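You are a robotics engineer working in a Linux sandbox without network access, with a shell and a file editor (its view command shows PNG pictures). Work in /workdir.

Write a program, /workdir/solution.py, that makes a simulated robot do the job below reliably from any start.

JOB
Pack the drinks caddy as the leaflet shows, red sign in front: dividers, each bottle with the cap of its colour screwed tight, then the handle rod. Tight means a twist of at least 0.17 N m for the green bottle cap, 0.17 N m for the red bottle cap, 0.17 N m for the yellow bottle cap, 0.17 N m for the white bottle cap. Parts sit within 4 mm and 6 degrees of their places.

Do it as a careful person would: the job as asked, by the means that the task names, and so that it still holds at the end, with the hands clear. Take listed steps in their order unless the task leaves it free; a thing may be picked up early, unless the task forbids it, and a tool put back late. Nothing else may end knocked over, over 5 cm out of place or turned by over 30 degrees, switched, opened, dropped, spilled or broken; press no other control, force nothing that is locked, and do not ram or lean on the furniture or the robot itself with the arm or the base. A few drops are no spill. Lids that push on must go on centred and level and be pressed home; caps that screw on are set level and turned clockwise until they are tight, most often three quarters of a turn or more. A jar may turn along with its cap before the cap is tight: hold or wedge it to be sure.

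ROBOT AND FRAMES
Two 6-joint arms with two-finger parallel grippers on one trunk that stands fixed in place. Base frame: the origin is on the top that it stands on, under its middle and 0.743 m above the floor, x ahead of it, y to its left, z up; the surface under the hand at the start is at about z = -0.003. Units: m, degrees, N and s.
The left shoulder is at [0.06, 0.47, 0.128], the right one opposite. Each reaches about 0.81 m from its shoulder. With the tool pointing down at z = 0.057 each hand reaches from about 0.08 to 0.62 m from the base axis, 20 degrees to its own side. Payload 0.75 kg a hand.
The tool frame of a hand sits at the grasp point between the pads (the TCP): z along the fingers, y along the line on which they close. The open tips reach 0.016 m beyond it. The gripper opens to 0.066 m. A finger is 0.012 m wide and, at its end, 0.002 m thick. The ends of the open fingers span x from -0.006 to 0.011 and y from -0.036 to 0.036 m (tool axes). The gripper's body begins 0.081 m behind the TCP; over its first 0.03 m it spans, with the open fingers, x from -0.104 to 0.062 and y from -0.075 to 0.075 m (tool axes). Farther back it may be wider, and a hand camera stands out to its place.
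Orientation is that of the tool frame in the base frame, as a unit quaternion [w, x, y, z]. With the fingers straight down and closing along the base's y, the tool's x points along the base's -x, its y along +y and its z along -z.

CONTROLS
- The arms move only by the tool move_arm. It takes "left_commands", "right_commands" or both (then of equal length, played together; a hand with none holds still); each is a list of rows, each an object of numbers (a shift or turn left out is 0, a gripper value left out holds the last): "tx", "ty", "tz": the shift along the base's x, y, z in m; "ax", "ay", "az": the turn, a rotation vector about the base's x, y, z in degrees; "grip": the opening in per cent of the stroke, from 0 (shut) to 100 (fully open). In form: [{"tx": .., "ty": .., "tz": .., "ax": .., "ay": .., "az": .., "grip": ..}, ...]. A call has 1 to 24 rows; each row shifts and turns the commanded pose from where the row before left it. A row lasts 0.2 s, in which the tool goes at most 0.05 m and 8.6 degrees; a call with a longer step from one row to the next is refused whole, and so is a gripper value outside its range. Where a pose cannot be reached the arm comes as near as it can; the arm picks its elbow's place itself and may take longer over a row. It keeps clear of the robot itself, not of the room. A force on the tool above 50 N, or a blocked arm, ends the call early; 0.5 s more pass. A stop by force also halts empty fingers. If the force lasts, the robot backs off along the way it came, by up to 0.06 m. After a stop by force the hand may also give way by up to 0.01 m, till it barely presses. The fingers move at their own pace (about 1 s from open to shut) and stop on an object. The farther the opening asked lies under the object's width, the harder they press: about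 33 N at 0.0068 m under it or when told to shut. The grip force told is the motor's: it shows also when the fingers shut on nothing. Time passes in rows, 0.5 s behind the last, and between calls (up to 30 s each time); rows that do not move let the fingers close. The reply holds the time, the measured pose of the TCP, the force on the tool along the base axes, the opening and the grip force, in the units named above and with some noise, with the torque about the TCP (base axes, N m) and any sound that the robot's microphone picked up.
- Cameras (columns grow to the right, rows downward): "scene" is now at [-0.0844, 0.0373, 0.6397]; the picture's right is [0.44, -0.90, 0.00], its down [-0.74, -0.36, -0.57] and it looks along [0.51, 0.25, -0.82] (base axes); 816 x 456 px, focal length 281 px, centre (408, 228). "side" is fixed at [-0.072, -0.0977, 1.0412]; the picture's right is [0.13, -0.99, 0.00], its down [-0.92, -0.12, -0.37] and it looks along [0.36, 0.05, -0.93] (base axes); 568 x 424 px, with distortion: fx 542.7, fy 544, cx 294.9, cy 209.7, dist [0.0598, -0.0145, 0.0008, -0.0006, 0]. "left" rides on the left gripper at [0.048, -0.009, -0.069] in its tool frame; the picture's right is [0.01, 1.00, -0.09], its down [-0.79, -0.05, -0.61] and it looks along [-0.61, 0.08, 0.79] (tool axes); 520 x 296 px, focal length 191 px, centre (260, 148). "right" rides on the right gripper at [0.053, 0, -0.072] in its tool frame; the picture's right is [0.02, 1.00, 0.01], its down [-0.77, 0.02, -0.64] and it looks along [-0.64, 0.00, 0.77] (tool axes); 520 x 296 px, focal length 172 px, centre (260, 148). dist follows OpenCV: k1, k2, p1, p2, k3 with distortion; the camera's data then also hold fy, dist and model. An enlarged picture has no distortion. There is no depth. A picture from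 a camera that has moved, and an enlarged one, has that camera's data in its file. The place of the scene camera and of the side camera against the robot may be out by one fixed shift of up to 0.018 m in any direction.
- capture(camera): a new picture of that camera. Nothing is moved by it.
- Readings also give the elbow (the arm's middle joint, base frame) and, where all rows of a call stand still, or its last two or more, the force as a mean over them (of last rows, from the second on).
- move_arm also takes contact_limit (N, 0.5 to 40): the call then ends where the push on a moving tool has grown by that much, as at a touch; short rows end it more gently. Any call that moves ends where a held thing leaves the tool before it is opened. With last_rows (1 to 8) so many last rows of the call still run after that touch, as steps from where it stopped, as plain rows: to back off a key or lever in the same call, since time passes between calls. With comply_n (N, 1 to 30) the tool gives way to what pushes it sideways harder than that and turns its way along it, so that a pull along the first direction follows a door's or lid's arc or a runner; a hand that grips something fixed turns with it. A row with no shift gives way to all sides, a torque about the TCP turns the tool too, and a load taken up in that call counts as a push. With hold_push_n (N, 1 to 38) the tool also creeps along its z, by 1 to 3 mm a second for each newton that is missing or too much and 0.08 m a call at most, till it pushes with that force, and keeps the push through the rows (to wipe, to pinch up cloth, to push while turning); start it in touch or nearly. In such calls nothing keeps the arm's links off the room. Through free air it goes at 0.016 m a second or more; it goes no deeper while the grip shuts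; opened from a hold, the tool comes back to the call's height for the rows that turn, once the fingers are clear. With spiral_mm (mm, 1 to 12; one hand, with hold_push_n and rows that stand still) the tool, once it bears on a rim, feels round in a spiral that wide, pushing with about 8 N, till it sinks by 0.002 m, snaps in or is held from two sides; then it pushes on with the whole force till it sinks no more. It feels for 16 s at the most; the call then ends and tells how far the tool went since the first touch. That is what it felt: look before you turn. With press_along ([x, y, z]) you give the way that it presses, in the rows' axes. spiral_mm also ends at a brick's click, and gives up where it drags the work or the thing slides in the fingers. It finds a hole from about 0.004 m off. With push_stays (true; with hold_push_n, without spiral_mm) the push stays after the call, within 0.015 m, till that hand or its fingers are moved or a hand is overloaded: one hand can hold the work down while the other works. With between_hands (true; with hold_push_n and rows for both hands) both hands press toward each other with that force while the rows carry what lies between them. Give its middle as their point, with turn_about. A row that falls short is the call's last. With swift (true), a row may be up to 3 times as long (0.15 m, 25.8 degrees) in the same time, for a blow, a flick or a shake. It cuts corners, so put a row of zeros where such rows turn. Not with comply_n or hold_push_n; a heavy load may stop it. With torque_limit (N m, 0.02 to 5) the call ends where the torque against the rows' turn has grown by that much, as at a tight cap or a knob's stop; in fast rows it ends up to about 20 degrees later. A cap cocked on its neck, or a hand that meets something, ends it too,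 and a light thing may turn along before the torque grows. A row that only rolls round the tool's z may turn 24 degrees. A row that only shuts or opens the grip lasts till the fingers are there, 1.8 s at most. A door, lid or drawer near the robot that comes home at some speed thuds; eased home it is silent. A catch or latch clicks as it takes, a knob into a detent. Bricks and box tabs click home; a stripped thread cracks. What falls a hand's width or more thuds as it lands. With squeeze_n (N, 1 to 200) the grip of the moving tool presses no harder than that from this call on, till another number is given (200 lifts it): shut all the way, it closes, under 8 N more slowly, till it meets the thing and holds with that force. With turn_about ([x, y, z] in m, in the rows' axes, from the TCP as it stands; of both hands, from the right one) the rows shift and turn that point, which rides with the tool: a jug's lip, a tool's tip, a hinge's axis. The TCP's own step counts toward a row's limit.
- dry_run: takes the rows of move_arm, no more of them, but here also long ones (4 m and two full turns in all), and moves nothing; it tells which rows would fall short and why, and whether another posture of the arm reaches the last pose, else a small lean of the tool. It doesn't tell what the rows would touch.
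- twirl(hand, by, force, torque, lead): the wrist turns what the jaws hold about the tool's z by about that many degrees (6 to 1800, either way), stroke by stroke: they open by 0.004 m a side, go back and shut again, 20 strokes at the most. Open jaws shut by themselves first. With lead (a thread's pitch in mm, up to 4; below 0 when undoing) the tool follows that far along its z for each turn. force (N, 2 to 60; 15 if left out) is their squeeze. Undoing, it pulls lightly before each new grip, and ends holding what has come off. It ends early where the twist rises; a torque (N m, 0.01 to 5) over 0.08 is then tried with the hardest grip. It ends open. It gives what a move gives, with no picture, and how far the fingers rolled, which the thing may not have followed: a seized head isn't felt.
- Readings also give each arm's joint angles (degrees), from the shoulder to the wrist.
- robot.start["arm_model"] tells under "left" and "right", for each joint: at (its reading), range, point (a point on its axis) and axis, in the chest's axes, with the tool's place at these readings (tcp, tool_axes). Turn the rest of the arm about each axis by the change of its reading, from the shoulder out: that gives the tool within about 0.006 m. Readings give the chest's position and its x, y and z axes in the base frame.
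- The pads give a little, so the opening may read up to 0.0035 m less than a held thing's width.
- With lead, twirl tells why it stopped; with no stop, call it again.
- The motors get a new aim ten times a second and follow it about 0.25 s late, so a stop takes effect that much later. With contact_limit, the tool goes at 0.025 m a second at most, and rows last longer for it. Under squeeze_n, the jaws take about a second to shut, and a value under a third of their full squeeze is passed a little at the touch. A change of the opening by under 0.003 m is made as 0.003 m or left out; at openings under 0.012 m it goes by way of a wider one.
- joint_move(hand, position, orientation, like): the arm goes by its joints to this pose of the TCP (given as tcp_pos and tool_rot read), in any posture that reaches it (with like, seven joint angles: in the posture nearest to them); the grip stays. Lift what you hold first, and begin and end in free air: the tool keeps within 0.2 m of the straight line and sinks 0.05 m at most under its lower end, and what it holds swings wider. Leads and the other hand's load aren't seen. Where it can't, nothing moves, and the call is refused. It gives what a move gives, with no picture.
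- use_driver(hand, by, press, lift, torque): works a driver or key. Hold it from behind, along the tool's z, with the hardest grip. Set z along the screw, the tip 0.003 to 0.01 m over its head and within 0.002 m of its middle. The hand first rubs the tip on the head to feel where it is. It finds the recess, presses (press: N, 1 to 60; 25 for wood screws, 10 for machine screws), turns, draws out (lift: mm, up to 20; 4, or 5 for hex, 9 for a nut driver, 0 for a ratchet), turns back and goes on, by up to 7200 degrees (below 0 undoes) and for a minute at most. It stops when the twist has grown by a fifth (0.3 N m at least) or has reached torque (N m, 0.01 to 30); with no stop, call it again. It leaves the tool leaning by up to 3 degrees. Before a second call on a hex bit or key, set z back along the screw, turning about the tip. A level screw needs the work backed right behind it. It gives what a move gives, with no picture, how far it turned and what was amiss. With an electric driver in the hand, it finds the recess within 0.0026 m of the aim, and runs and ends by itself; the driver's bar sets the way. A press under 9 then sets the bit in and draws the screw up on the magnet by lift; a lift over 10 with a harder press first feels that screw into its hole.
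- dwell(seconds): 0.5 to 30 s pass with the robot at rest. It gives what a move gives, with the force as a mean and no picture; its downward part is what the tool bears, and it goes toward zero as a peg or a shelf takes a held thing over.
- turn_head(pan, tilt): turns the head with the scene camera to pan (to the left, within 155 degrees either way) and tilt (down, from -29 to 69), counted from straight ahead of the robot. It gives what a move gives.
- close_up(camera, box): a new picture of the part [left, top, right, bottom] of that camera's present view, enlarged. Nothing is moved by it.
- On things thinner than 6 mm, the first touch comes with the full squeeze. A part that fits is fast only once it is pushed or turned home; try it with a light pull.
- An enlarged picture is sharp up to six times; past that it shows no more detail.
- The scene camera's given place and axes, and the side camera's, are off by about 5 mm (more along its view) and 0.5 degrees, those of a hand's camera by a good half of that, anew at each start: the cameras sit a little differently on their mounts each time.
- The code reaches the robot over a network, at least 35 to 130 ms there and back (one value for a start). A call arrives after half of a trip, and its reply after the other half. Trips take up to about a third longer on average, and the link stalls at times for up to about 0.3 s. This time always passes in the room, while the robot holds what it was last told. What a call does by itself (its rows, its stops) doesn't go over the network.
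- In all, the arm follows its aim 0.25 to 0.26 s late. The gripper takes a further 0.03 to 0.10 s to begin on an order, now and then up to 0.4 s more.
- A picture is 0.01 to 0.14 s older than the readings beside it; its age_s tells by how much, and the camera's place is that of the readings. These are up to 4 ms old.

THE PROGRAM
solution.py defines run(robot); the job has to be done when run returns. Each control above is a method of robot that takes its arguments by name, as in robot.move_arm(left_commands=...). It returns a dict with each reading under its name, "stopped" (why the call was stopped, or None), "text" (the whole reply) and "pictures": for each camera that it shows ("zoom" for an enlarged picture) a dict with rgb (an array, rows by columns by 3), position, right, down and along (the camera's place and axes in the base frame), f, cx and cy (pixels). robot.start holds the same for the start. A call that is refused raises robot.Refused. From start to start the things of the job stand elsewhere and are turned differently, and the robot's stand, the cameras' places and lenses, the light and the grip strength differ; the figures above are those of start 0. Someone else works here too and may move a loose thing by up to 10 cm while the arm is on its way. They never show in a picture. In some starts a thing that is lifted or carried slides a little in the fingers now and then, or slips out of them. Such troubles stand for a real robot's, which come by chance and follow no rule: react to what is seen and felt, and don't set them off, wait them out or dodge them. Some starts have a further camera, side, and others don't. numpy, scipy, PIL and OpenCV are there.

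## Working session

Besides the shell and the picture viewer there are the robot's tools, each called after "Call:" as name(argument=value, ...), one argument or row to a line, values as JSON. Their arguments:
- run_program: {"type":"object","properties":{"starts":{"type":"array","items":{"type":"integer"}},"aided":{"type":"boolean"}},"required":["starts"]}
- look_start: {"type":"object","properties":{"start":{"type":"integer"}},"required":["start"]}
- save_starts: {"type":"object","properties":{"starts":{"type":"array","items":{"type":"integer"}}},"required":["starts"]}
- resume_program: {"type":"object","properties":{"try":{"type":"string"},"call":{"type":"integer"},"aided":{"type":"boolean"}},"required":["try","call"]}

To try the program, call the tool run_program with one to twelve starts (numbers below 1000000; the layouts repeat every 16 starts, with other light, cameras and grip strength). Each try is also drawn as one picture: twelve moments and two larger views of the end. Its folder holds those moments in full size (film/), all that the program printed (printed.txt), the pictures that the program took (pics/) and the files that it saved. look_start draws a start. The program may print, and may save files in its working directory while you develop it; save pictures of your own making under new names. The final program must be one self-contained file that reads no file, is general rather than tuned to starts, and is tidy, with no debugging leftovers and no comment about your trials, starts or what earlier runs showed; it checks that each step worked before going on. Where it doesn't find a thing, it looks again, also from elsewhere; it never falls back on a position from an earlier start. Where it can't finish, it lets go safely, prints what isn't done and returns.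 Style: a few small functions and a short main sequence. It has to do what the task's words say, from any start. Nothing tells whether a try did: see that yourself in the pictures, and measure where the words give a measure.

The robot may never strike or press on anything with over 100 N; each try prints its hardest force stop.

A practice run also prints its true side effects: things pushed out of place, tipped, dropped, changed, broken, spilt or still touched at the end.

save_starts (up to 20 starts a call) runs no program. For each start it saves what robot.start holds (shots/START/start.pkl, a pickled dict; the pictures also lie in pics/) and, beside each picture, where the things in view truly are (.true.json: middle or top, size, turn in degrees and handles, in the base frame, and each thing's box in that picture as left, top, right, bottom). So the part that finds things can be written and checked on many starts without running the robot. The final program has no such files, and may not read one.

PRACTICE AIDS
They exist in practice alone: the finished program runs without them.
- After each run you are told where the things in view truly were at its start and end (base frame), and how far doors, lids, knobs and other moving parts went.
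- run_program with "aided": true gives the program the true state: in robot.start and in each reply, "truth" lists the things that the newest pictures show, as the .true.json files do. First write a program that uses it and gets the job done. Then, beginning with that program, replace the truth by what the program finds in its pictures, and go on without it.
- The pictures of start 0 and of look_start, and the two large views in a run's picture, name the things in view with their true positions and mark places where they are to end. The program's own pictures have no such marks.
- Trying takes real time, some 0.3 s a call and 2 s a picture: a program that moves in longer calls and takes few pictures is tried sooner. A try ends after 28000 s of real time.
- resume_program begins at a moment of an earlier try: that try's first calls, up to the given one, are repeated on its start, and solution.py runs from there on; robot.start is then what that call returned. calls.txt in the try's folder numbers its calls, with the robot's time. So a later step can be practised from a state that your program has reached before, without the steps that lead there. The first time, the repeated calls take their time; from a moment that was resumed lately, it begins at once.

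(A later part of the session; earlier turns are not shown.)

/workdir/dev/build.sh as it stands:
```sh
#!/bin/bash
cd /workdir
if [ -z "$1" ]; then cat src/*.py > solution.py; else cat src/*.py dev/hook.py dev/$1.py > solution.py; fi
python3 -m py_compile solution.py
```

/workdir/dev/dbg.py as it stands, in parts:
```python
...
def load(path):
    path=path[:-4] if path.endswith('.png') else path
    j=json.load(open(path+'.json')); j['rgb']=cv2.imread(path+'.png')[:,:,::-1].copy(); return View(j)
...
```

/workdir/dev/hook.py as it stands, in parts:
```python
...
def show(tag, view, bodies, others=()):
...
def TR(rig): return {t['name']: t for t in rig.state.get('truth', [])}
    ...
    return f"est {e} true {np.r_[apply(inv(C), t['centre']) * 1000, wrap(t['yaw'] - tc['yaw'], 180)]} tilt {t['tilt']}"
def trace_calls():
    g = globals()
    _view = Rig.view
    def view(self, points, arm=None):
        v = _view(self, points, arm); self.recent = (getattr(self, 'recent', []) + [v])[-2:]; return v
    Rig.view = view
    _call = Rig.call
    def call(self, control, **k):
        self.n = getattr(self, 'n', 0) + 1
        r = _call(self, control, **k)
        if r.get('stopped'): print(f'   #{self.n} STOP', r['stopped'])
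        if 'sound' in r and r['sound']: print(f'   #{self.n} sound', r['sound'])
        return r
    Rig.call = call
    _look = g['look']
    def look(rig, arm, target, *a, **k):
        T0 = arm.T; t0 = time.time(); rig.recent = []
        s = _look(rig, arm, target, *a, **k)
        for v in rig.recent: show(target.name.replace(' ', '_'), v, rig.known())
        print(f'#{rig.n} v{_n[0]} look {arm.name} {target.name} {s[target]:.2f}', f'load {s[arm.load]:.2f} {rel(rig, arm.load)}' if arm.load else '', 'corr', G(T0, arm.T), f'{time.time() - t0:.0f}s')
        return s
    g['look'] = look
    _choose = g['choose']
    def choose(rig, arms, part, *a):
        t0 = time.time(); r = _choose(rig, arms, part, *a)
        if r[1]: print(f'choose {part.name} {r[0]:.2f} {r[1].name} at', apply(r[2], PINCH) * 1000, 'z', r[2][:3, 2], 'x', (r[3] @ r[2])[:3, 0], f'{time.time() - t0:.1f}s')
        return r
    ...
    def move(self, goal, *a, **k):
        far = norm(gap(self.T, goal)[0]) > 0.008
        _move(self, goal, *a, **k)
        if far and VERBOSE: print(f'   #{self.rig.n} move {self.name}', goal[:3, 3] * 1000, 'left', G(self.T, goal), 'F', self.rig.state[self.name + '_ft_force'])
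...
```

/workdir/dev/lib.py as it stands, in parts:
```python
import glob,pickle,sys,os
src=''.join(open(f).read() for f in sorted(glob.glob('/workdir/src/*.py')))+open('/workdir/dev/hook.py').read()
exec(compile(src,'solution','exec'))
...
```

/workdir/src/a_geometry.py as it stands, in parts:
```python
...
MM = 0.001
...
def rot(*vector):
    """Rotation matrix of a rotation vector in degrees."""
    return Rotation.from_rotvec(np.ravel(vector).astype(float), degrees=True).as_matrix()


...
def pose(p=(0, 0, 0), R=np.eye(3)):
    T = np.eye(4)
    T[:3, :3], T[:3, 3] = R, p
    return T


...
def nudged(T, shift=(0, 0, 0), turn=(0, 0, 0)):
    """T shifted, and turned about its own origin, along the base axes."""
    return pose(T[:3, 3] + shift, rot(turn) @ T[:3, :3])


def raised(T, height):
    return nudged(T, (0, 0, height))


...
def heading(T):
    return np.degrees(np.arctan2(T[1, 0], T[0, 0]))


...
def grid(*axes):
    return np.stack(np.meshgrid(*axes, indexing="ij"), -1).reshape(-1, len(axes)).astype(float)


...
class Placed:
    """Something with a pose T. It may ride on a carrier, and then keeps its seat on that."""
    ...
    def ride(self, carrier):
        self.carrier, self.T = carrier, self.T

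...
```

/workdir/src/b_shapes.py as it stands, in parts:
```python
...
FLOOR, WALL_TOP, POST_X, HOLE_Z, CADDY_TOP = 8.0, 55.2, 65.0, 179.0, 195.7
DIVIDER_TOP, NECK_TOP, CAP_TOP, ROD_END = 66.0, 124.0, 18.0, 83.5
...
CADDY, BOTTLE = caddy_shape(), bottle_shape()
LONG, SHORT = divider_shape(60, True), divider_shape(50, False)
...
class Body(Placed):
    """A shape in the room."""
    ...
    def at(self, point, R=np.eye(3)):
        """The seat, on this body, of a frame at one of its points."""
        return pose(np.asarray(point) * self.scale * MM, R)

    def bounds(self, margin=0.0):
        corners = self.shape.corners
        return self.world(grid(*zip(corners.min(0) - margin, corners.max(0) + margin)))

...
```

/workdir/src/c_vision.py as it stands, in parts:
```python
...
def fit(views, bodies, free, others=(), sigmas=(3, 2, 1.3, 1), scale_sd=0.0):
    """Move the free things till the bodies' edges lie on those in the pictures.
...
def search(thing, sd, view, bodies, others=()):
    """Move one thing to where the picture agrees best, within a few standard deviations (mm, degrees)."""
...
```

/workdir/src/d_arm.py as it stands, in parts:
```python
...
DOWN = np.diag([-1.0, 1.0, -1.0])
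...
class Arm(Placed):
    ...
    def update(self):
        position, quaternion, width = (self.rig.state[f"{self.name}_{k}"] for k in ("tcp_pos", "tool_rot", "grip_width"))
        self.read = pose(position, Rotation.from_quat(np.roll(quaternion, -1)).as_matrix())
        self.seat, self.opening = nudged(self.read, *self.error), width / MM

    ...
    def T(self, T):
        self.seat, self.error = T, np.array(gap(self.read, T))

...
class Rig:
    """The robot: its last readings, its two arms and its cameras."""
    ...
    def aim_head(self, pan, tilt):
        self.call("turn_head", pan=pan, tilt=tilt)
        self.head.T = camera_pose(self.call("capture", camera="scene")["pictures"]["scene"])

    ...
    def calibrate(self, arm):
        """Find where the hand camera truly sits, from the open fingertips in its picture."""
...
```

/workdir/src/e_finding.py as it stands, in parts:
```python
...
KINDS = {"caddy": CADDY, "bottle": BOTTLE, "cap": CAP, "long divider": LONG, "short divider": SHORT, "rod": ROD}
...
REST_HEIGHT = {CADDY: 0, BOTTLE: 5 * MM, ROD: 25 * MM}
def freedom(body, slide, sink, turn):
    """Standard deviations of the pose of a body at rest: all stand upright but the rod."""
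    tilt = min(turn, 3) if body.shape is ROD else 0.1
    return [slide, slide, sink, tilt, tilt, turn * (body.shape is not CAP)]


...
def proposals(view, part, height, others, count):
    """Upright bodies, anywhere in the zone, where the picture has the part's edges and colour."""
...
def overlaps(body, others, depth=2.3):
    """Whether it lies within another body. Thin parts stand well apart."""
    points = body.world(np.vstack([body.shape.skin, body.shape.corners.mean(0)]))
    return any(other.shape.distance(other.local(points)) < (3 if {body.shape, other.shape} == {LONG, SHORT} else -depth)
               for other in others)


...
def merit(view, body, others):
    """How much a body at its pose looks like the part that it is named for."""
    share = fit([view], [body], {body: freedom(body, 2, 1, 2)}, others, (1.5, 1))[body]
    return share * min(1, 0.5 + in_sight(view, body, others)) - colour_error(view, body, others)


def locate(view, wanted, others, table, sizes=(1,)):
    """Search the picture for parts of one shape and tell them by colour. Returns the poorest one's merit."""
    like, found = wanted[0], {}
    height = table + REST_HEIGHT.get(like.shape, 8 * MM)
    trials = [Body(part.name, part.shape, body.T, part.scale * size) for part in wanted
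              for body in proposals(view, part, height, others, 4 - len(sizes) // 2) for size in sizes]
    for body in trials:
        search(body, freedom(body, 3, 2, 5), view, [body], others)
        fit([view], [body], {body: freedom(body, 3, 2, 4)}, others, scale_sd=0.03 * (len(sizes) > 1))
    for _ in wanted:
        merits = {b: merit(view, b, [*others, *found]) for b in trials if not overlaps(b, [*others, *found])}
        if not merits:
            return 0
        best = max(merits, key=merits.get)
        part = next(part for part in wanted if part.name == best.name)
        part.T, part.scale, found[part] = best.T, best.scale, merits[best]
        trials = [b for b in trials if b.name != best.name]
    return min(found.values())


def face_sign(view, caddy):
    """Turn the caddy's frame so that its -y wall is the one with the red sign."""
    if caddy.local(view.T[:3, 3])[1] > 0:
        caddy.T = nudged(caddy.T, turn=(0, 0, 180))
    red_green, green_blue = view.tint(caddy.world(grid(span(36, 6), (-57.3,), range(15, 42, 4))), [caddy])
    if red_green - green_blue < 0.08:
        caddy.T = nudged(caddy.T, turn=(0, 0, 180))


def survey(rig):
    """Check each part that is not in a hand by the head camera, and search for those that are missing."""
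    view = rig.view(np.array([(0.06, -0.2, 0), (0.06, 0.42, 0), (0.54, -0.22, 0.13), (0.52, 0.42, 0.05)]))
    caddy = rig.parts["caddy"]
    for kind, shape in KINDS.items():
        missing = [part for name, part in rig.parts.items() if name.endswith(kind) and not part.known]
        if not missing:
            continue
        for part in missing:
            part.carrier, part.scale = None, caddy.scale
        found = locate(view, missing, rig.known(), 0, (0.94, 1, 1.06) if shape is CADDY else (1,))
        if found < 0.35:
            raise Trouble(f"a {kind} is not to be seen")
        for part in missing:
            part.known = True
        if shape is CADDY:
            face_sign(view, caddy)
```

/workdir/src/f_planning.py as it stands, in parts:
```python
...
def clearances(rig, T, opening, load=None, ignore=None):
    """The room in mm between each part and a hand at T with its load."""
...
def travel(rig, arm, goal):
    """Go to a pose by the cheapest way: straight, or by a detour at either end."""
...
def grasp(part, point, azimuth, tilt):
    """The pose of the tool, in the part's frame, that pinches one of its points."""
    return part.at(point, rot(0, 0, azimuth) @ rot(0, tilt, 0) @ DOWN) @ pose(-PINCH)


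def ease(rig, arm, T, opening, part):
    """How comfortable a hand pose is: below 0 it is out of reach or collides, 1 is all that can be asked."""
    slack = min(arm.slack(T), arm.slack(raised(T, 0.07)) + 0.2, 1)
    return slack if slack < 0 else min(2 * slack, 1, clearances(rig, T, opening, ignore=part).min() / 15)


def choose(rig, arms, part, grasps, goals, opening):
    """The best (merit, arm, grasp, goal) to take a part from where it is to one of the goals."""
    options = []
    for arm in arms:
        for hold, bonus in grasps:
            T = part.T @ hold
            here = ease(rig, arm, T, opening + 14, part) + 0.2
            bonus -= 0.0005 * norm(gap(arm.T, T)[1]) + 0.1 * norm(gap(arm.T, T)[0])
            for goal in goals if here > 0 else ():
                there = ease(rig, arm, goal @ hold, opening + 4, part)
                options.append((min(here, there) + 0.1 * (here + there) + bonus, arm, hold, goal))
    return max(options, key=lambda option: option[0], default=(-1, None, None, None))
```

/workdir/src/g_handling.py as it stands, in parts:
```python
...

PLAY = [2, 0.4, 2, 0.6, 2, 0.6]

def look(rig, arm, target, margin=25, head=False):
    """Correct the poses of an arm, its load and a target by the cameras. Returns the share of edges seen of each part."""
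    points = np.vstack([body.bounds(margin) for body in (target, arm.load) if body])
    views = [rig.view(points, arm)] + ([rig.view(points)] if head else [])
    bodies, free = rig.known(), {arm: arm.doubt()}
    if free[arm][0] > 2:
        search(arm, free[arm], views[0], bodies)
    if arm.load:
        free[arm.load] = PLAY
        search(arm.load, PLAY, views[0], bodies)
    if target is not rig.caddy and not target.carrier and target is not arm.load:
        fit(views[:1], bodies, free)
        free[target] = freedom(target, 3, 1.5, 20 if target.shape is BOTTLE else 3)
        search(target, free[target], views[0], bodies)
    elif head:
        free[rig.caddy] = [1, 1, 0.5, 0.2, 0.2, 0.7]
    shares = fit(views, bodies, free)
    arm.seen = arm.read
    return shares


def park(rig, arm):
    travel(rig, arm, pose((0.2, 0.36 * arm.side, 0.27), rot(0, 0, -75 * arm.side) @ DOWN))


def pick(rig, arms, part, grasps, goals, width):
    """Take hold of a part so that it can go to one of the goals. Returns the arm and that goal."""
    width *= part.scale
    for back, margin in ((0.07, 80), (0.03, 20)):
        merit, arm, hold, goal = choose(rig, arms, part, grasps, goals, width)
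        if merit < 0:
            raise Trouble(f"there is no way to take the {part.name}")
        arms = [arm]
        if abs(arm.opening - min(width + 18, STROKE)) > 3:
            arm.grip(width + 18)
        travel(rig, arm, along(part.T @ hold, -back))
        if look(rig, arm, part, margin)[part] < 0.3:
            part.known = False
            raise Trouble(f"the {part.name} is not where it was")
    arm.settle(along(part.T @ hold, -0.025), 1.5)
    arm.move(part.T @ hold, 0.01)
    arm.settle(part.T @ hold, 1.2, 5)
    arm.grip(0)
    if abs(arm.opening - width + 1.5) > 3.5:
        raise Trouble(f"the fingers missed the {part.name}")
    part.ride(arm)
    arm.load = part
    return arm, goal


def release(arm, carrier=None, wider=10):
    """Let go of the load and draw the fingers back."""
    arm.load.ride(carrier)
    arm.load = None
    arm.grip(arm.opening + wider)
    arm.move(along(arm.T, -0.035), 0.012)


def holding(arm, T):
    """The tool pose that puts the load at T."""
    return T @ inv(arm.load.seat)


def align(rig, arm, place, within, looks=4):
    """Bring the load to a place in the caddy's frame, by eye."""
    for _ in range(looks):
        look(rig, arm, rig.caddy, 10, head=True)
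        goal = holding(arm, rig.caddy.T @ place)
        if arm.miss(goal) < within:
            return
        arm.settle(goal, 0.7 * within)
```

```bash
cd /workdir; python3 - <<'E'
p='src/e_finding.py'; s=open(p).read()
i=s.index("def locate("); j=s.index("def face_sign")
s=s[:i]+'''def locate(view, wanted, others, least):
    """Search a picture for parts of one shape, and tell them by colour."""
    shape = wanted[0].shape
    sizes = (0.94, 1, 1.06) if shape is CADDY else (1,)
    trials = [Body(part.name, shape, body.T, part.scale * size) for part in wanted for size in sizes
              for body in proposals(view, part, REST_HEIGHT.get(shape, 8 * MM), others, 4 - len(sizes) // 2)]
    for body in trials:
        search(body, freedom(body, 3, 2, 5), view, [body], others)
        fit([view], [body], {body: freedom(body, 3, 2, 4)}, others, scale_sd=0.03 * (shape is CADDY))
    for _ in wanted:
        merits = {body: merit(view, body, others) for body in trials if not overlaps(body, others)}
        best = max(merits, key=merits.get, default=None)
        if not best or merits[best] < least:
            return
        part = next(part for part in wanted if part.name == best.name)
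        part.carrier, part.T, part.scale, part.known = None, best.T, best.scale, True
        others, trials = [*others, part], [body for body in trials if body.name != best.name]


'''+s[j:s.index("def survey")]+'''def find_missing(rig, view, least):
    for kind, shape in KINDS.items():
        missing = [part for part in rig.parts.values() if part.shape is shape and not part.known]
        if missing and (shape is CADDY or rig.caddy.known):
            for part in missing:
                part.scale = rig.caddy.scale
            locate(view, missing, rig.known(), least)
            if shape is CADDY and rig.caddy.known:
                face_sign(view, rig.caddy)


'''
s=s.replace('''    trials = [Body(part.name, shape, body.T, part.scale * size) for part in wanted for size in sizes
              for body in proposals(view, part, REST_HEIGHT.get(shape, 8 * MM), others, 4 - len(sizes) // 2)]''','''    trials = [Body(part.name, shape, body.T, part.scale * size) for part in wanted
              for body in proposals(view, part, REST_HEIGHT.get(shape, 8 * MM), others, 4 - len(sizes) // 2) for size in sizes]''')
s=s.replace("for kind, shape in KINDS.items():\n        missing","for shape in KINDS.values():\n        missing")
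open(p,'w').write(s)

p='src/g_handling.py'; s=open(p).read()
s=s.replace("PLAY = [2, 0.4, 2, 0.6, 2, 0.6]","PLAY = [2, 0.6, 2, 1.5, 2, 0.8]\nIN_SIGHT = np.array([(0.1, -0.2, 0), (0.1, 0.42, 0), (0.56, -0.22, 0.15), (0.52, 0.42, 0.05)])")
s=s.replace("20 if target.shape is BOTTLE else 3","35 if target.shape is BOTTLE else 3")
s=s.replace('''    elif head:
''','''    elif head and arm.load is not rig.caddy:
''')
s=s.replace('''def pick(''','''def survey(rig):
    """Find the parts whose places are not known: by the head camera, and then by each hand's from above."""
    if len(rig.known()) < len(rig.parts):
        find_missing(rig, rig.view(IN_SIGHT), 0.5)
    for arm, x, y, yaw in ((rig.right, 0.36, -0.19, 55), (rig.left, 0.28, 0.3, -85)):
        if len(rig.known()) < len(rig.parts) and rig.caddy.known and not arm.load:
            travel(rig, arm, pose((x, y, 0.26), rot(0, 0, yaw) @ DOWN))
            look(rig, arm, rig.caddy, 400)
            find_missing(rig, rig.view(grid((0.12, 0.55), (y + 0.05, y - 0.25 * arm.side), (0, 0.12)), arm), 0.45)
            park(rig, arm)


def pick(''')
s=s.replace('''    part.ride(arm)
    arm.load = part
''','''    arm.load, part.carrier, part.seat = part, arm, inv(hold)
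''')
s=s.replace('''def align(rig, arm, place, within, looks=4):
    """Bring the load to a place in the caddy's frame, by eye."""
    for _ in range(looks):
        look(rig, arm, rig.caddy, 10, head=True)
        goal = holding(arm, rig.caddy.T @ place)
''','''def align(rig, arm, place, within, looks=4):
    """Bring the load to a place, by eye."""
    for _ in range(looks):
        look(rig, arm, rig.caddy, 10, head=True)
        goal = holding(arm, place.T)
''')
open(p,'w').write(s)
E
cat > src/h_job.py <<'E'
# ---------------------------------------------------------------- the job

CADDY_SPOT = pose((0.16, -0.04, 0), rot(0, 0, -90))
CELLS = {"green": (-30.5, -26.3), "red": (30.5, -26.3), "yellow": (-30.5, 26.3), "white": (30.5, 26.3)}


def prepare(rig):
    for arm in rig.arms:
        rig.calibrate(arm)
        arm.move(raised(arm.T, 0.04))
        park(rig, arm)
    rig.aim_head(8, 56)
    survey(rig)
    for arm in rig.arms:
        look(rig, arm, rig.caddy, 120)


def in_caddy(rig, point, yaw=0):
    return Placed(rig.caddy.at(point, rot(0, 0, yaw)), rig.caddy)


def above(place, height, yaw=0):
    return Placed(nudged(place.seat, (0, 0, height), (0, 0, yaw)), place.carrier)


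def place_caddy(rig):
    caddy = rig.caddy
    spot = Placed(raised(CADDY_SPOT, caddy.T[2, 3]))
    grasps = [(grasp(caddy, (x, 0, CADDY_TOP - 15), azimuth, 0), 0) for x in (-POST_X, POST_X) for azimuth in (-90, 90)]
    arm, _ = pick(rig, rig.arms, caddy, grasps, [spot], 9)
    arm.move(raised(arm.T, 0.04), 0.01)
    arm.move(holding(arm, pose(above(spot, 0.04).T[:3, 3], caddy.T[:3, :3])), 0.02)
    arm.move(holding(arm, above(spot, 0.04).T))
    align(rig, arm, above(spot, 0.02), 3, 1)
    arm.move(raised(holding(arm, spot.T), -0.005), 0.006)
    release(arm)
    caddy.T = spot.T
    park(rig, arm)
    view = rig.view(caddy.bounds(30))
    search(caddy, freedom(caddy, 5, 1, 4), view, [caddy])
    fit([view], [caddy], {caddy: [3, 3, 1, 0.3, 0.3, 3]})


def insert_divider(rig, name):
    caddy, part = rig.caddy, rig.parts[name]
    long = part.shape is LONG
    places = [in_caddy(rig, (0, 0, FLOOR + 22 * long), yaw + 90 * (not long)) for yaw in (0, 180)]
    grasps = [(grasp(part, (x, 0, DIVIDER_TOP - 8), azimuth, tilt), -0.003 * abs(x) - 0.003 * abs(tilt))
              for x in (-30, -24, -18, -13, 13, 18, 24, 30) for azimuth in (0, 180) for tilt in range(-32, 33, 4)]
    arm, place = pick(rig, [rig.left], part, grasps, places, 5)
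    arm.move(raised(arm.T, 0.04), 0.012)
    over = above(place, (53.4 * caddy.scale + 5) * MM - place.seat[2, 3])
    if long:
        entry = max((above(over, 0.02, yaw) for yaw in (-40, 40)),
                    key=lambda p: clearances(rig, holding(arm, p.T), 5, part).min())
        travel(rig, arm, holding(arm, entry.T))
        align(rig, arm, entry, 1.5)
    else:
        travel(rig, arm, holding(arm, above(over, 0.035).T))
        align(rig, arm, above(over, 0.022), 1.2)
    align(rig, arm, over, 0.6)
    arm.move(raised(arm.T, -0.015), 0.004)
    look(rig, arm, caddy, 10, head=True)
    arm.move(raised(holding(arm, place.T), -0.002), 0.006)
    look(rig, arm, caddy, 10, head=True)
    release(arm, caddy)
    part.seat[2, 3] = FLOOR * caddy.scale * MM
    park(rig, arm)


def insert_bottle(rig, colour):
    caddy, part = rig.caddy, rig.parts[f"{colour} bottle"]
    places = [in_caddy(rig, (*CELLS[colour], FLOOR), yaw) for yaw in (0, 180)]
    grasps = [(grasp(part, (0, 0, 117.5), azimuth, tilt), -0.004 * abs(tilt))
              for azimuth in range(0, 360, 15) for tilt in (-45, -30, -15, 0, 15, 30)]
    if choose(rig, [rig.right], part, grasps, places, 26)[0] < 0.5:
        spots = [Placed(pose((0.3, -0.25, caddy.T[2, 3]), rot(0, 0, yaw))) for yaw in range(0, 360, 60)]
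        arm, spot = pick(rig, [rig.right], part, grasps, spots, 26)
        arm.move(raised(arm.T, 0.03), 0.01)
        travel(rig, arm, holding(arm, above(spot, 0.025).T))
        align(rig, arm, above(spot, 0.015), 3, 1)
        arm.move(raised(holding(arm, spot.T), -0.004), 0.005)
        release(arm)
        part.T = spot.T
    arm, place = pick(rig, [rig.right], part, grasps, places, 26)
    arm.move(raised(arm.T, 0.03), 0.01)
    travel(rig, arm, holding(arm, above(place, 0.085).T))
    align(rig, arm, above(place, 0.072), 1.5, 3)
    arm.move(holding(arm, above(place, 0.02).T), 0.01)
    align(rig, arm, above(place, 0.012), 1.2, 2)
    arm.move(raised(holding(arm, place.T), -0.003), 0.005)
    look(rig, arm, caddy, 10, head=True)
    release(arm, caddy, 8)
E
python3 - <<'E'
p='/workdir/src/f_planning.py'; s=open(p).read()
s=s.replace("there = ease(rig, arm, goal @ hold, opening + 4, part)","there = ease(rig, arm, goal.T @ hold, opening + 8, part)")
open(p,'w').write(s)
p='/workdir/dev/hook.py'; s=open(p).read()
s=s.replace("(r[3] @ r[2])[:3, 0]","(r[3].T @ r[2])[:3, 0]")
s=s.replace("def trace_calls():\n    g = globals()\n","""def trace_calls():
    g = globals()
    logf = open('log.txt', 'w'); import builtins
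    g['say'] = builtins.print
    g['print'] = lambda *a, **k: builtins.print(*a, file=logf, flush=True)
    _locate = g['locate']
    def locate(view, wanted, others, least):
        t0 = time.time(); _locate(view, wanted, others, least)
        print('locate', [(p.name, p.known) for p in wanted], f'{time.time() - t0:.0f}s')
    g['locate'] = locate
    _find = g['find_missing']
    def find_missing(rig, view, least):
        _find(rig, view, least); show('find', view, rig.known())
    g['find_missing'] = find_missing
""")
s+='''
import zlib, base64, traceback
def checkpoint(rig, tag):
    st = {k: v for k, v in rig.state.items() if k not in ('pictures', 'truth', 'text')}
    st['pictures'] = {k: {**p, 'rgb': np.zeros_like(p['rgb'])} for k, p in rig.state['pictures'].items()}
    d = dict(state=st, n=rig.n, head=rig.head.T, arms=[(a.error, a.camera.seat, a.seen, a.load and a.load.name) for a in rig.arms],
             parts={k: (p.seat, p.scale, p.known, p.carrier and p.carrier.name) for k, p in rig.parts.items()})
    open(f'cp_{tag}.txt', 'w').write(base64.b64encode(zlib.compress(pickle.dumps(d))).decode())
    print('CHECKPOINT', tag, rig.n, 'time', rig.state['time_s'])
def restore(robot, text):
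    d = pickle.loads(zlib.decompress(base64.b64decode(text)))
    class Rb: start = d['state']
    rig = Rig(Rb); rig.robot = robot; rig.head.T = d['head']; rig.n = d['n']
    who = {**rig.parts, 'left': rig.left, 'right': rig.right, None: None}
    for a, (e, c, s, l) in zip(rig.arms, d['arms']):
        a.error, a.camera.seat, a.seen, a.load = e, c, s, who[l]; a.update()
    for k, (seat, scale, known, carrier) in d['parts'].items():
        p = rig.parts[k]; p.seat, p.scale, p.known, p.carrier = seat, scale, known, who[carrier]
    return rig
def guarded(f):
    def run(robot):
        try: f(robot)
        except Exception:
            print(traceback.format_exc()); say(traceback.format_exc()[-300:])
    return run
'''
open(p,'w').write(s)
E
cat > dev/e5.py <<'E'
trace_calls()
@guarded
def run(robot):
    rig = Rig(robot); t0=time.time()
    prepare(rig); print('scale', rig.caddy.scale, time.time()-t0)
    place_caddy(rig)
    print('caddy', rig.caddy.T[:3,3]*1000, heading(rig.caddy.T), TR(rig).get('drinks caddy')); checkpoint(rig,'caddy')
    insert_divider(rig, 'long divider'); checkpoint(rig,'long')
    insert_divider(rig, 'short divider'); checkpoint(rig,'short')
    for c in CELLS: insert_bottle(rig, c)
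    park(rig, rig.right); checkpoint(rig,'bottles')
    print(time.time()-t0)
E
dev/build.sh e5 && cd dev && python3 -c "
from lib import *
print('ok')"
```

```text
ok
```

Call:
run_program(
  starts=[0,1,6,9],
  aided=true,
)

```text
start 0: the program ran to its end; ended at 244 s after 234 calls; force stops 0; side effects: bottle cane is still touched; picture: runs/012_start0/film.png
truly, at the start (base frame, m): drinks caddy middle [0.231, -0.067, 0.096], turned -118.0 degrees; long pale divider middle [0.345, 0.263, 0.04], turned -127.0 degrees; short dark divider middle [0.341, 0.192, 0.04], turned 177.0 degrees; cane juice bottle middle [0.503, -0.119, 0.065], turned 55.0 degrees; rose drink bottle middle [0.494, -0.048, 0.065], turned -9.0 degrees; turmeric drink bottle middle [0.416, -0.023, 0.065], turned -97.0 degrees; coconut milk bottle middle [0.413, -0.117, 0.065], turned 61.0 degrees; handle rod middle [0.349, 0.334, 0.025], turned 177.0 degrees; green bottle cap middle [0.314, 0.108, 0.016], turned 149.0 degrees; red bottle cap middle [0.423, 0.136, 0.016], turned 68.0 degrees; yellow bottle cap middle [0.364, 0.12, 0.016], turned -163.0 degrees; white bottle cap middle [0.254, 0.117, 0.016], turned 6.0 degrees; divider board middle [0.343, 0.228, 0.01], turned -3.0 degrees; bottle tray middle [0.454, -0.08, 0.004], turned -99.0 degrees; packed snack box middle [0.689, 0.19, 0.228], turned -88.0 degrees; packed snack box middle [0.699, 0.188, 0.171], turned -90.0 degrees
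truly, at the end (base frame, m): drinks caddy middle [0.161, -0.055, 0.096], turned -90.0 degrees; long pale divider middle [0.162, -0.054, 0.037], turned -90.0 degrees; short dark divider middle [0.161, -0.055, 0.037], turned 0.0 degrees; cane juice bottle middle [0.503, -0.119, 0.065], turned 55.0 degrees; rose drink bottle middle [0.494, -0.048, 0.065], turned -9.0 degrees; turmeric drink bottle middle [0.416, -0.023, 0.065], turned -97.0 degrees; coconut milk bottle middle [0.413, -0.117, 0.065], turned 61.0 degrees; handle rod middle [0.349, 0.334, 0.025], turned 177.0 degrees; green bottle cap middle [0.314, 0.108, 0.016], turned 149.0 degrees; red bottle cap middle [0.423, 0.136, 0.016], turned 68.0 degrees; yellow bottle cap middle [0.364, 0.12, 0.016], turned -163.0 degrees; white bottle cap middle [0.254, 0.117, 0.016], turned 6.0 degrees; bottle tray middle [0.454, -0.08, 0.004], turned -99.0 degrees; leaflet middle [0.659, -0.225, 0.128], turned -91.0 degrees; divider board middle [0.343, 0.228, 0.01], turned -3.0 degrees; packed snack box middle [0.699, 0.188, 0.171], turned -90.0 degrees
 insert_bottle
    arm, place = pick(rig, [rig.right], part, grasps, places, 26)
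                 ~~~~^^^^^^^^^^^^^^^^^^^^^^^^^^^^^^^^^^^^^^^^^^^^
  File "solution.py", line 864, in pick
    raise Trouble(f"the fingers missed the {part.name}")
<run_path>.Trouble: the fingers missed the green bottle

start 1: the program ran to its end; ended at 224 s after 208 calls; force stops 1, the hardest at 52 N; side effects: drinks short is still touched; picture: runs/012_start1/film.png
truly, at the start (base frame, m): drinks caddy middle [0.206, -0.065, 0.099], turned -76.0 degrees; long pale divider middle [0.256, 0.25, 0.041], turned -47.0 degrees; short dark divider middle [0.27, 0.174, 0.041], turned -178.0 degrees; cane juice bottle middle [0.45, -0.132, 0.066], turned -124.0 degrees; rose drink bottle middle [0.432, -0.022, 0.066], turned 8.0 degrees; turmeric drink bottle middle [0.366, -0.117, 0.066], turned 117.0 degrees; coconut milk bottle middle [0.364, -0.042, 0.066], turned -84.0 degrees; handle rod middle [0.263, 0.323, 0.025], turned -178.0 degrees; green bottle cap middle [0.308, 0.107, 0.015], turned 113.0 degrees; red bottle cap middle [0.252, 0.109, 0.015], turned -36.0 degrees; yellow bottle cap middle [0.192, 0.106, 0.015], turned 157.0 degrees; white bottle cap middle [0.374, 0.1, 0.015], turned -162.0 degrees; bottle tray middle [0.406, -0.09, 0.002], turned -82.0 degrees; divider board middle [0.268, 0.211, 0.009], turned 2.0 degrees; packed snack box middle [0.616, 0.211, 0.23], turned -96.0 degrees; packed snack box middle [0.627, 0.208, 0.17], turned -98.0 degrees
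truly, at the end (base frame, m): drinks caddy middle [0.161, -0.047, 0.099], turned -90.0 degrees; long pale divider middle [0.161, -0.046, 0.039], turned -90.0 degrees; short dark divider middle [0.159, -0.057, 0.077], turned -1.0 degrees; cane juice bottle middle [0.45, -0.132, 0.066], turned -124.0 degrees; rose drink bottle middle [0.432, -0.022, 0.066], turned 8.0 degrees; turmeric drink bottle middle [0.366, -0.117, 0.066], turned 117.0 degrees; coconut milk bottle middle [0.364, -0.042, 0.066], turned -84.0 degrees; handle rod middle [0.263, 0.325, 0.025], turned -177.0 degrees; green bottle cap middle [0.308, 0.109, 0.015], turned 113.0 degrees; red bottle cap middle [0.252, 0.111, 0.015], turned -35.0 degrees; yellow bottle cap middle [0.192, 0.108, 0.015], turned 158.0 degrees; white bottle cap middle [0.374, 0.102, 0.015], turned -162.0 degrees; bottle tray middle [0.406, -0.09, 0.002], turned -82.0 degrees; divider board middle [0.268, 0.213, 0.009], turned 3.0 degrees
ution.py", line 558, in move
    raise Trouble(f"the {self.name} arm was stopped: {stopped}")
<run_path>.Trouble: the left arm was stopped: stopped in row 9 (left hand): the force on the tool passed its limit at 52 N (the readings are from after the stop); the commanded pose is now the measured one

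start 6: the program ran to its end; ended at 269 s after 246 calls; force stops 0; side effects: bottle cane is still touched; picture: runs/012_start6/film.png
truly, at the start (base frame, m): drinks caddy middle [0.229, -0.027, 0.093], turned 142.0 degrees; long pale divider middle [0.324, 0.283, 0.038], turned 40.0 degrees; short dark divider middle [0.31, 0.208, 0.038], turned 179.0 degrees; cane juice bottle middle [0.417, -0.087, 0.062], turned 93.0 degrees; rose drink bottle middle [0.487, 0.006, 0.062], turned -83.0 degrees; turmeric drink bottle middle [0.429, -0.008, 0.062], turned 89.0 degrees; coconut milk bottle middle [0.483, -0.078, 0.062], turned -154.0 degrees; handle rod middle [0.311, 0.351, 0.022], turned 179.0 degrees; green bottle cap middle [0.216, 0.149, 0.013], turned -88.0 degrees; red bottle cap middle [0.27, 0.148, 0.013], turned 130.0 degrees; yellow bottle cap middle [0.394, 0.112, 0.013], turned 39.0 degrees; white bottle cap middle [0.341, 0.147, 0.013], turned -55.0 degrees; divider board middle [0.31, 0.244, 0.007], turned -1.0 degrees; packed snack box middle [0.639, 0.24, 0.218], turned -87.0 degrees; bottle tray middle [0.455, -0.045, 0.001], turned -87.0 degrees; packed snack box middle [0.649, 0.238, 0.166], turned -90.0 degrees
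truly, at the end (base frame, m): drinks caddy middle [0.143, -0.042, 0.093], turned -87.0 degrees; long pale divider middle [0.143, -0.041, 0.035], turned 93.0 degrees; short dark divider middle [0.143, -0.042, 0.035], turned -177.0 degrees; cane juice bottle middle [0.417, -0.087, 0.062], turned 93.0 degrees; rose drink bottle middle [0.487, 0.006, 0.062], turned -83.0 degrees; turmeric drink bottle middle [0.429, -0.008, 0.062], turned 89.0 degrees; coconut milk bottle middle [0.483, -0.078, 0.062], turned -154.0 degrees; handle rod middle [0.311, 0.351, 0.022], turned 179.0 degrees; green bottle cap middle [0.216, 0.149, 0.013], turned -88.0 degrees; red bottle cap middle [0.27, 0.148, 0.013], turned 130.0 degrees; yellow bottle cap middle [0.394, 0.112, 0.013], turned 39.0 degrees; white bottle cap middle [0.341, 0.147, 0.013], turned -55.0 degrees; bottle tray middle [0.455, -0.045, 0.001], turned -87.0 degrees; leaflet middle [0.663, -0.128, 0.13], turned -86.0 degrees; divider board middle [0.31, 0.244, 0.007], turned -1.0 degrees; packed snack box middle [0.649, 0.238, 0.166], turned -90.0 degrees
 insert_bottle
    arm, place = pick(rig, [rig.right], part, grasps, places, 26)
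                 ~~~~^^^^^^^^^^^^^^^^^^^^^^^^^^^^^^^^^^^^^^^^^^^^
  File "solution.py", line 864, in pick
    raise Trouble(f"the fingers missed the {part.name}")
<run_path>.Trouble: the fingers missed the green bottle

start 9: the program ran to its end; ended at 262 s after 245 calls; force stops 0; side effects: bottle cane is still touched; picture: runs/012_start9/film.png
truly, at the start (base frame, m): drinks caddy middle [0.261, -0.075, 0.089], turned -69.0 degrees; long pale divider middle [0.268, 0.274, 0.034], turned -172.0 degrees; short dark divider middle [0.287, 0.207, 0.034], turned 57.0 degrees; cane juice bottle middle [0.402, -0.073, 0.058], turned 122.0 degrees; rose drink bottle middle [0.456, 0.002, 0.058], turned 123.0 degrees; turmeric drink bottle middle [0.475, -0.059, 0.058], turned 17.0 degrees; coconut milk bottle middle [0.373, 0.007, 0.058], turned -154.0 degrees; handle rod middle [0.258, 0.343, 0.019], turned -172.0 degrees; green bottle cap middle [0.363, 0.131, 0.01], turned 151.0 degrees; red bottle cap middle [0.216, 0.107, 0.01], turned -2.0 degrees; yellow bottle cap middle [0.315, 0.128, 0.01], turned -70.0 degrees; white bottle cap middle [0.261, 0.132, 0.01], turned 160.0 degrees; divider board middle [0.273, 0.239, 0.004], turned 8.0 degrees; bottle tray middle [0.419, -0.032, -0.002], turned -75.0 degrees; packed snack box middle [0.614, 0.277, 0.216], turned -97.0 degrees; packed snack box middle [0.624, 0.274, 0.163], turned -100.0 degrees
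truly, at the end (base frame, m): drinks caddy middle [0.146, -0.064, 0.089], turned -90.0 degrees; long pale divider middle [0.145, -0.063, 0.031], turned 90.0 degrees; short dark divider middle [0.149, -0.063, 0.062], turned -2.0 degrees; cane juice bottle middle [0.401, -0.074, 0.058], turned 122.0 degrees; rose drink bottle middle [0.456, 0.002, 0.058], turned 123.0 degrees; turmeric drink bottle middle [0.475, -0.059, 0.058], turned 17.0 degrees; coconut milk bottle middle [0.373, 0.007, 0.058], turned -154.0 degrees; handle rod middle [0.257, 0.346, 0.019], turned -172.0 degrees; green bottle cap middle [0.363, 0.134, 0.01], turned 151.0 degrees; red bottle cap middle [0.216, 0.109, 0.01], turned -2.0 degrees; yellow bottle cap middle [0.314, 0.131, 0.01], turned -70.0 degrees; white bottle cap middle [0.26, 0.134, 0.01], turned 161.0 degrees; bottle tray middle [0.419, -0.032, -0.002], turned -75.0 degrees; leaflet middle [0.644, -0.094, 0.127], turned -82.0 degrees; divider board middle [0.272, 0.242, 0.004], turned 8.0 degrees; packed snack box middle [0.624, 0.274, 0.163], turned -100.0 degrees
 insert_bottle
    arm, place = pick(rig, [rig.right], part, grasps, places, 26)
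                 ~~~~^^^^^^^^^^^^^^^^^^^^^^^^^^^^^^^^^^^^^^^^^^^^
  File "solution.py", line 864, in pick
    raise Trouble(f"the fingers missed the {part.name}")
<run_path>.Trouble: the fingers missed the green bottle
```

```bash
cd /workdir; sed -n '/CHECKPOINT caddy/,$p' runs/012_start1/log.txt | cut -c1-200 | head -75; ls runs/012_start1 | head -80 | tr '\n' ' '
```

```text
CHECKPOINT caddy 52 time 88.4
choose long divider 0.89 left at [-25.46   0.    61.52] z [-0.14  0.   -0.99] x [ 0.    0.99 -0.14] 0.5s
   #54 move left [269.36 246.78 147.86] left [ 2.82 -1.43 -0.05] [-0.73 -0.18  0.15] F [0.1, 0.2, 1.2]
#56 v12 look left long divider 0.71  corr [ 0.71 -0.74  1.96] [-0.09 -0.19  0.53] 1s
choose long divider 0.92 left at [-25.46   0.    61.52] z [-0.14  0.   -0.99] x [ 0.    0.99 -0.14] 0.4s
   #57 move left [273.24 243.94 109.38] left [-0.7   0.37 -1.99] [ 0.27  0.28 -0.34] F [-0.8, -0.7, 3.4]
#59 v13 look left long divider 0.76  corr [-0.6   0.   -1.04] [-0.11 -0.47 -0.18] 1s
   #60 move left [274.91 241.98  80.63] left [ 0.37 -0.4  -0.7 ] [-0.14 -0.26  0.29] F [-0.2, -1.2, 3.7]
   #62 move left [275.34 243.07 120.63] left [ 3.3 -3.   9.6] [-0.87 -0.87  0.13] F [0.7, 0.1, -4.5]
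   #63 move left [202.04 246.07 191.03] left [-1.4  3.5 -1.8] [ 0.14  0.3  -0.27] F [0.8, -1.0, -3.7]
   #64 move left [ 72.54 -61.47 180.9 ] left [-3.9  -0.25  0.17] [ 0.11 -0.88 -0.21] F [-1.9, 12.0, -4.8]
   #65 move left [142.54 -61.47 150.9 ] left [ 1.4  -0.85 -3.13] [-0.04 -0.57 -0.23] F [0.9, 1.0, 1.2]
#67 v15 look left caddy 0.68 load 0.76 est [  2.57  -3.71 122.2  -39.83] true [  2.07  -3.96 122.   -39.  ] tilt 3 corr [ 0.07 -3.2   3.75] [ 0.87  1.43 -0.17] 2s
   #69 move left [142.94 -61.22 151.35] left [-0.08 -0.2   4.56] [-0.53  0.25 -0.11] F [0.8, -10.4, 0.0]
#72 v17 look left caddy 0.67 load 0.66 est [ -0.47  -0.05 115.05 -39.85] true [ -1.    -0.02 116.   -39.  ] tilt 0 corr [0.27 0.02 0.08] [-0.08  0.09  0.13] 3s
#74 v19 look left caddy 0.68 load 0.68 est [ -0.57  -0.03 115.2  -39.73] true [ -1.    -0.02 116.   -39.  ] tilt 0 corr [-0.09 -0.17 -0.22] [-0.03 -0.03  0.08] 3s
   #75 move left [160.64 -67.3  132.23] left [ 0.65  0.27 -8.01] [0.02 1.35 0.39] F [2.1, -7.7, 1.1]
   #76 move left [160.64 -67.3  132.23] left [2.35 0.37 1.29] [0.18 0.35 0.05] F [1.4, -9.3, 1.8]
#86 v21 look left caddy 0.66 load 0.82 est [-0.04 -0.75 96.34 -0.18] true [-0.98 -1.02 97.    0.  ] tilt 0 corr [-0.06  0.36  0.  ] [ 0.09 -0.27  0.08] 2s
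#98 v23 look left caddy 0.67 load 0.81 est [ 0.33  0.46 94.48 -0.07] true [-0.02  1.   95.    0.  ] tilt 0 corr [0.39 0.15 0.02] [ 0.01 -0.    0.  ] 3s
#110 v25 look left caddy 0.67 load 0.82 est [ 0.07  0.99 93.4  -0.06] true [-0.02  1.   94.    1.  ] tilt 1 corr [-0.01 -0.01  0.21] [ 0.04 -0.04  0.  ] 2s
   #113 move left [160.41 -65.87 117.78] left [ 0.5 -0.6 -0.6] [ 0.08  0.08 -0.01] F [3.3, -14.2, 0.5]
#115 v27 look left caddy 0.66 load 0.83 est [-0.47 -0.64 82.24 -0.17] true [-0.98 -1.02 83.    0.  ] tilt 0 corr [-0.18 -0.24 -0.04] [0.04 0.07 0.07] 2s
   #116 move left [160.6  -66.12 100.79] left [ 0.78 -0.3  -8.34] [ 0.59  0.3  -0.16] F [1.2, -7.6, 1.0]
#118 v29 look left caddy 0.64 load 0.84 est [ 0.59 -0.52 72.88  0.03] true [ 0. -1. 73.  0.] tilt 1 corr [ 0.1  -0.44 -0.31] [-0.02  0.07  0.03] 2s
   #120 move left [159.39 -62.01 143.46] left [ 0.47 -0.56 11.14] [-1.21 -0.42  0.03] F [1.4, -2.1, -3.6]
   #121 move left [158.92  38.55 272.32] left [-3.   4.3 -6.3] [ 0.57  0.09 -0.09] F [-0.3, -0.7, -2.2]
   #122 move left [200. 360. 270.] left [ -0.02  -0.85 -16.32] [1.98 0.79 0.16] F [3.1, -2.1, 2.3]
   #123 move left [200. 360. 270.] left [ 2.08 -2.75 -0.82] [ 0.22 -0.03  0.27] F [0.4, 0.1, 2.2]
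CHECKPOINT long 123 time 150.9
choose short divider 1.01 left at [31.82  0.   61.52] z [-0.28  0.   -0.96] x [0.96 0.   0.28] 1.3s
   #125 move left [328.35 187.28 143.53] left [ 1.93 -1.47  3.11] [-1.06 -0.23  0.18] F [-4.9, 5.7, -0.7]
#127 v30 look left short divider 0.56  corr [-6.2   1.84  1.19] [-0.83 -1.86 -0.2 ] 1s
choose short divider 1.07 left at [31.82  0.   61.52] z [-0.28  0.   -0.96] x [0.96 0.   0.28] 1.3s
   #128 move left [312.07 184.61 104.5 ] left [-2.86  0.02 -4.92] [ 0.51  0.76 -0.03] F [0.3, -0.4, 2.1]
#130 v31 look left short divider 0.52  corr [0.39 0.37 0.38] [-0.73  0.22  0.21] 1s
   #133 move left [302.67 186.07  75.94] left [-2.24 -3.18 -0.86] [-0.08 -0.18 -0.44] F [1.0, -0.5, 3.1]
   #136 move left [302.22 185.55 114.9 ] left [ 3.8 -0.9 12.5] [-0.95 -1.42  0.29] F [0.0, -0.8, -4.9]
   #138 move left [192.65 -39.41 194.2 ] left [-3.66  3.34  0.8 ] [-2.88 -2.03 -0.35] F [1.0, -6.5, 0.7]
   #139 move left [122.65 -39.41 164.2 ] left [0.94 0.54 4.5 ] [-0.95 -0.13  0.47] F [0.3, -15.2, 2.0]
#141 v33 look left caddy 0.72 load 0.72 est [  0.94   2.91 127.83  89.56] true [  0.   3. 131.  89.] tilt 4 corr [ 5.6  -1.62 -3.35] [ 1.64  2.21 -0.21] 2s
   #142 move left [123.45 -39.4  146.  ] left [-0.37 -0.64 -0.65] [ 0.02  0.21 -0.21] F [-0.5, -12.1, 0.6]
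#146 v35 look left caddy 0.66 load 0.79 est [ -0.19  -0.69 120.47  89.64] true [ -1.  -1. 122.  89.] tilt 1 corr [-0.11 -0.22  0.23] [0.04 0.32 0.16] 2s
#151 v37 look left caddy 0.63 load 0.80 est [ -0.72   0.37 120.18 -89.97] true [ -1.  -1. 120. -90.] tilt 1 corr [ 0.2  -0.19 -0.19] [0.01 0.03 0.08] 2s
#156 v39 look left caddy 0.67 load 0.78 est [ -0.41   0.31 119.42 -89.97] true [ -1.   0. 119. -90.] tilt 1 corr [0.16 0.1  0.05] [-0.02  0.01 -0.08] 3s
#158 v41 look left caddy 0.67 load 0.78 est [ -0.52   0.48 119.45 -89.94] true [ -1.   0. 119. -90.] tilt 1 corr [ 0.03  0.04 -0.23] [-0.03 -0.    0.02] 4s
   #159 move left [122.77 -39.52 120.15] left [-1.73  1.41 -3.67] [ 0.7  -0.19  0.02] F [-0.8, -0.9, 2.3]
#170 v43 look left caddy 0.63 load 0.80 est [ 0.38 -0.65 94.54 89.95] true [  0.  -1.  96. -90.] tilt 0 corr [-0.62 -0.1   0.23] [ 0.04  0.11 -0.05] 3s
#182 v45 look left caddy 0.63 load 0.79 est [  0.27   0.52  96.28 -89.79] true [  0.   0.  98. -90.] tilt 1 corr [0.07 0.53 0.13] [ 0.1  -0.16 -0.1 ] 2s
#194 v47 look left caddy 0.60 load 0.79 est [ 0.05 -0.75 96.29 89.65] true [  0.  -1.  97. -90.] tilt 0 corr [0.11 0.09 0.09] [-0.03  0.21 -0.13] 2s
   #205 move left [122.35 -40.21 104.77] left [ -0.3   2.8 -11.1] [1.07 0.25 0.6 ] F [-1.8, -3.4, 13.6]
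#207 v49 look left caddy 0.69 load 0.80 est [ 4.51 -0.02 91.95 89.54] true [ 4.  0. 93. 89.] tilt 1 corr [-0.46 -0.38 -0.1 ] [ 0.22 -0.24  0.04] 2s
   #208 STOP stopped in row 9 (left hand): the force on the tool passed its limit at 52 N (the readings are from after the stop); the commanded pose is now the measured one
Traceback (most recent call last):
  File "solution.py", line 1090, in run
    try: f(robot)
         ~^^^^^^^
  File "solution.py", line 1102, in run
    insert_divider(rig, 'short divider'); checkpoint(rig,'short')
    ~~~~~~~~~~~~~~^^^^^^^^^^^^^^^^^^^^^^
  File "solution.py", line 955, in insert_divider
    arm.move(raised(holding(arm, place.T), -0.002), 0.006)
    ~~~~~~~~^^^^^^^^^^^^^^^^^^^^^^^^^^^^^^^^^^^^^^^^^^^^^^
  File "solution.py", line 1065, in move
    _move(self, goal, *a, **k)
    ~~~~~^^^^^^^^^^^^^^^^^^^^^
  File "solution.py", line 558, in move
    raise Trouble(f"the {self.name} arm was stopped: {stopped}")
<run_path>.Trouble: the left arm was stopped: stopped in row 9 (left hand): the force on the tool passed its limit at 52 N (the readings are from after the stop); the commanded pose is now the measure

calls.txt cp_caddy.txt cp_long.txt film film.png log.txt pics printed.txt solution.py v001_find.jpg v002_caddy.jpg v003_find.jpg v004_caddy.jpg v005_find.jpg v006_caddy.jpg v007_caddy.jpg v008_caddy.jpg v009_caddy.jpg v010_caddy.jpg v011_caddy.jpg v012_long_divider.jpg v013_long_divider.jpg v014_caddy.jpg v015_caddy.jpg v016_caddy.jpg v017_caddy.jpg v018_caddy.jpg v019_caddy.jpg v020_caddy.jpg v021_caddy.jpg v022_caddy.jpg v023_caddy.jpg v024_caddy.jpg v025_caddy.jpg v026_caddy.jpg v027_caddy.jpg v028_caddy.jpg v029_caddy.jpg v030_short_divider.jpg v031_short_divider.jpg v032_caddy.jpg v033_caddy.jpg v034_caddy.jpg v035_caddy.jpg v036_caddy.jpg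 v037_caddy.jpg v038_caddy.jpg v039_caddy.jpg v040_caddy.jpg v041_caddy.jpg v042_caddy.jpg v043_caddy.jpg v044_caddy.jpg v045_caddy.jpg v046_caddy.jpg v047_caddy.jpg v048_caddy.jpg v049_caddy.jpg 
```

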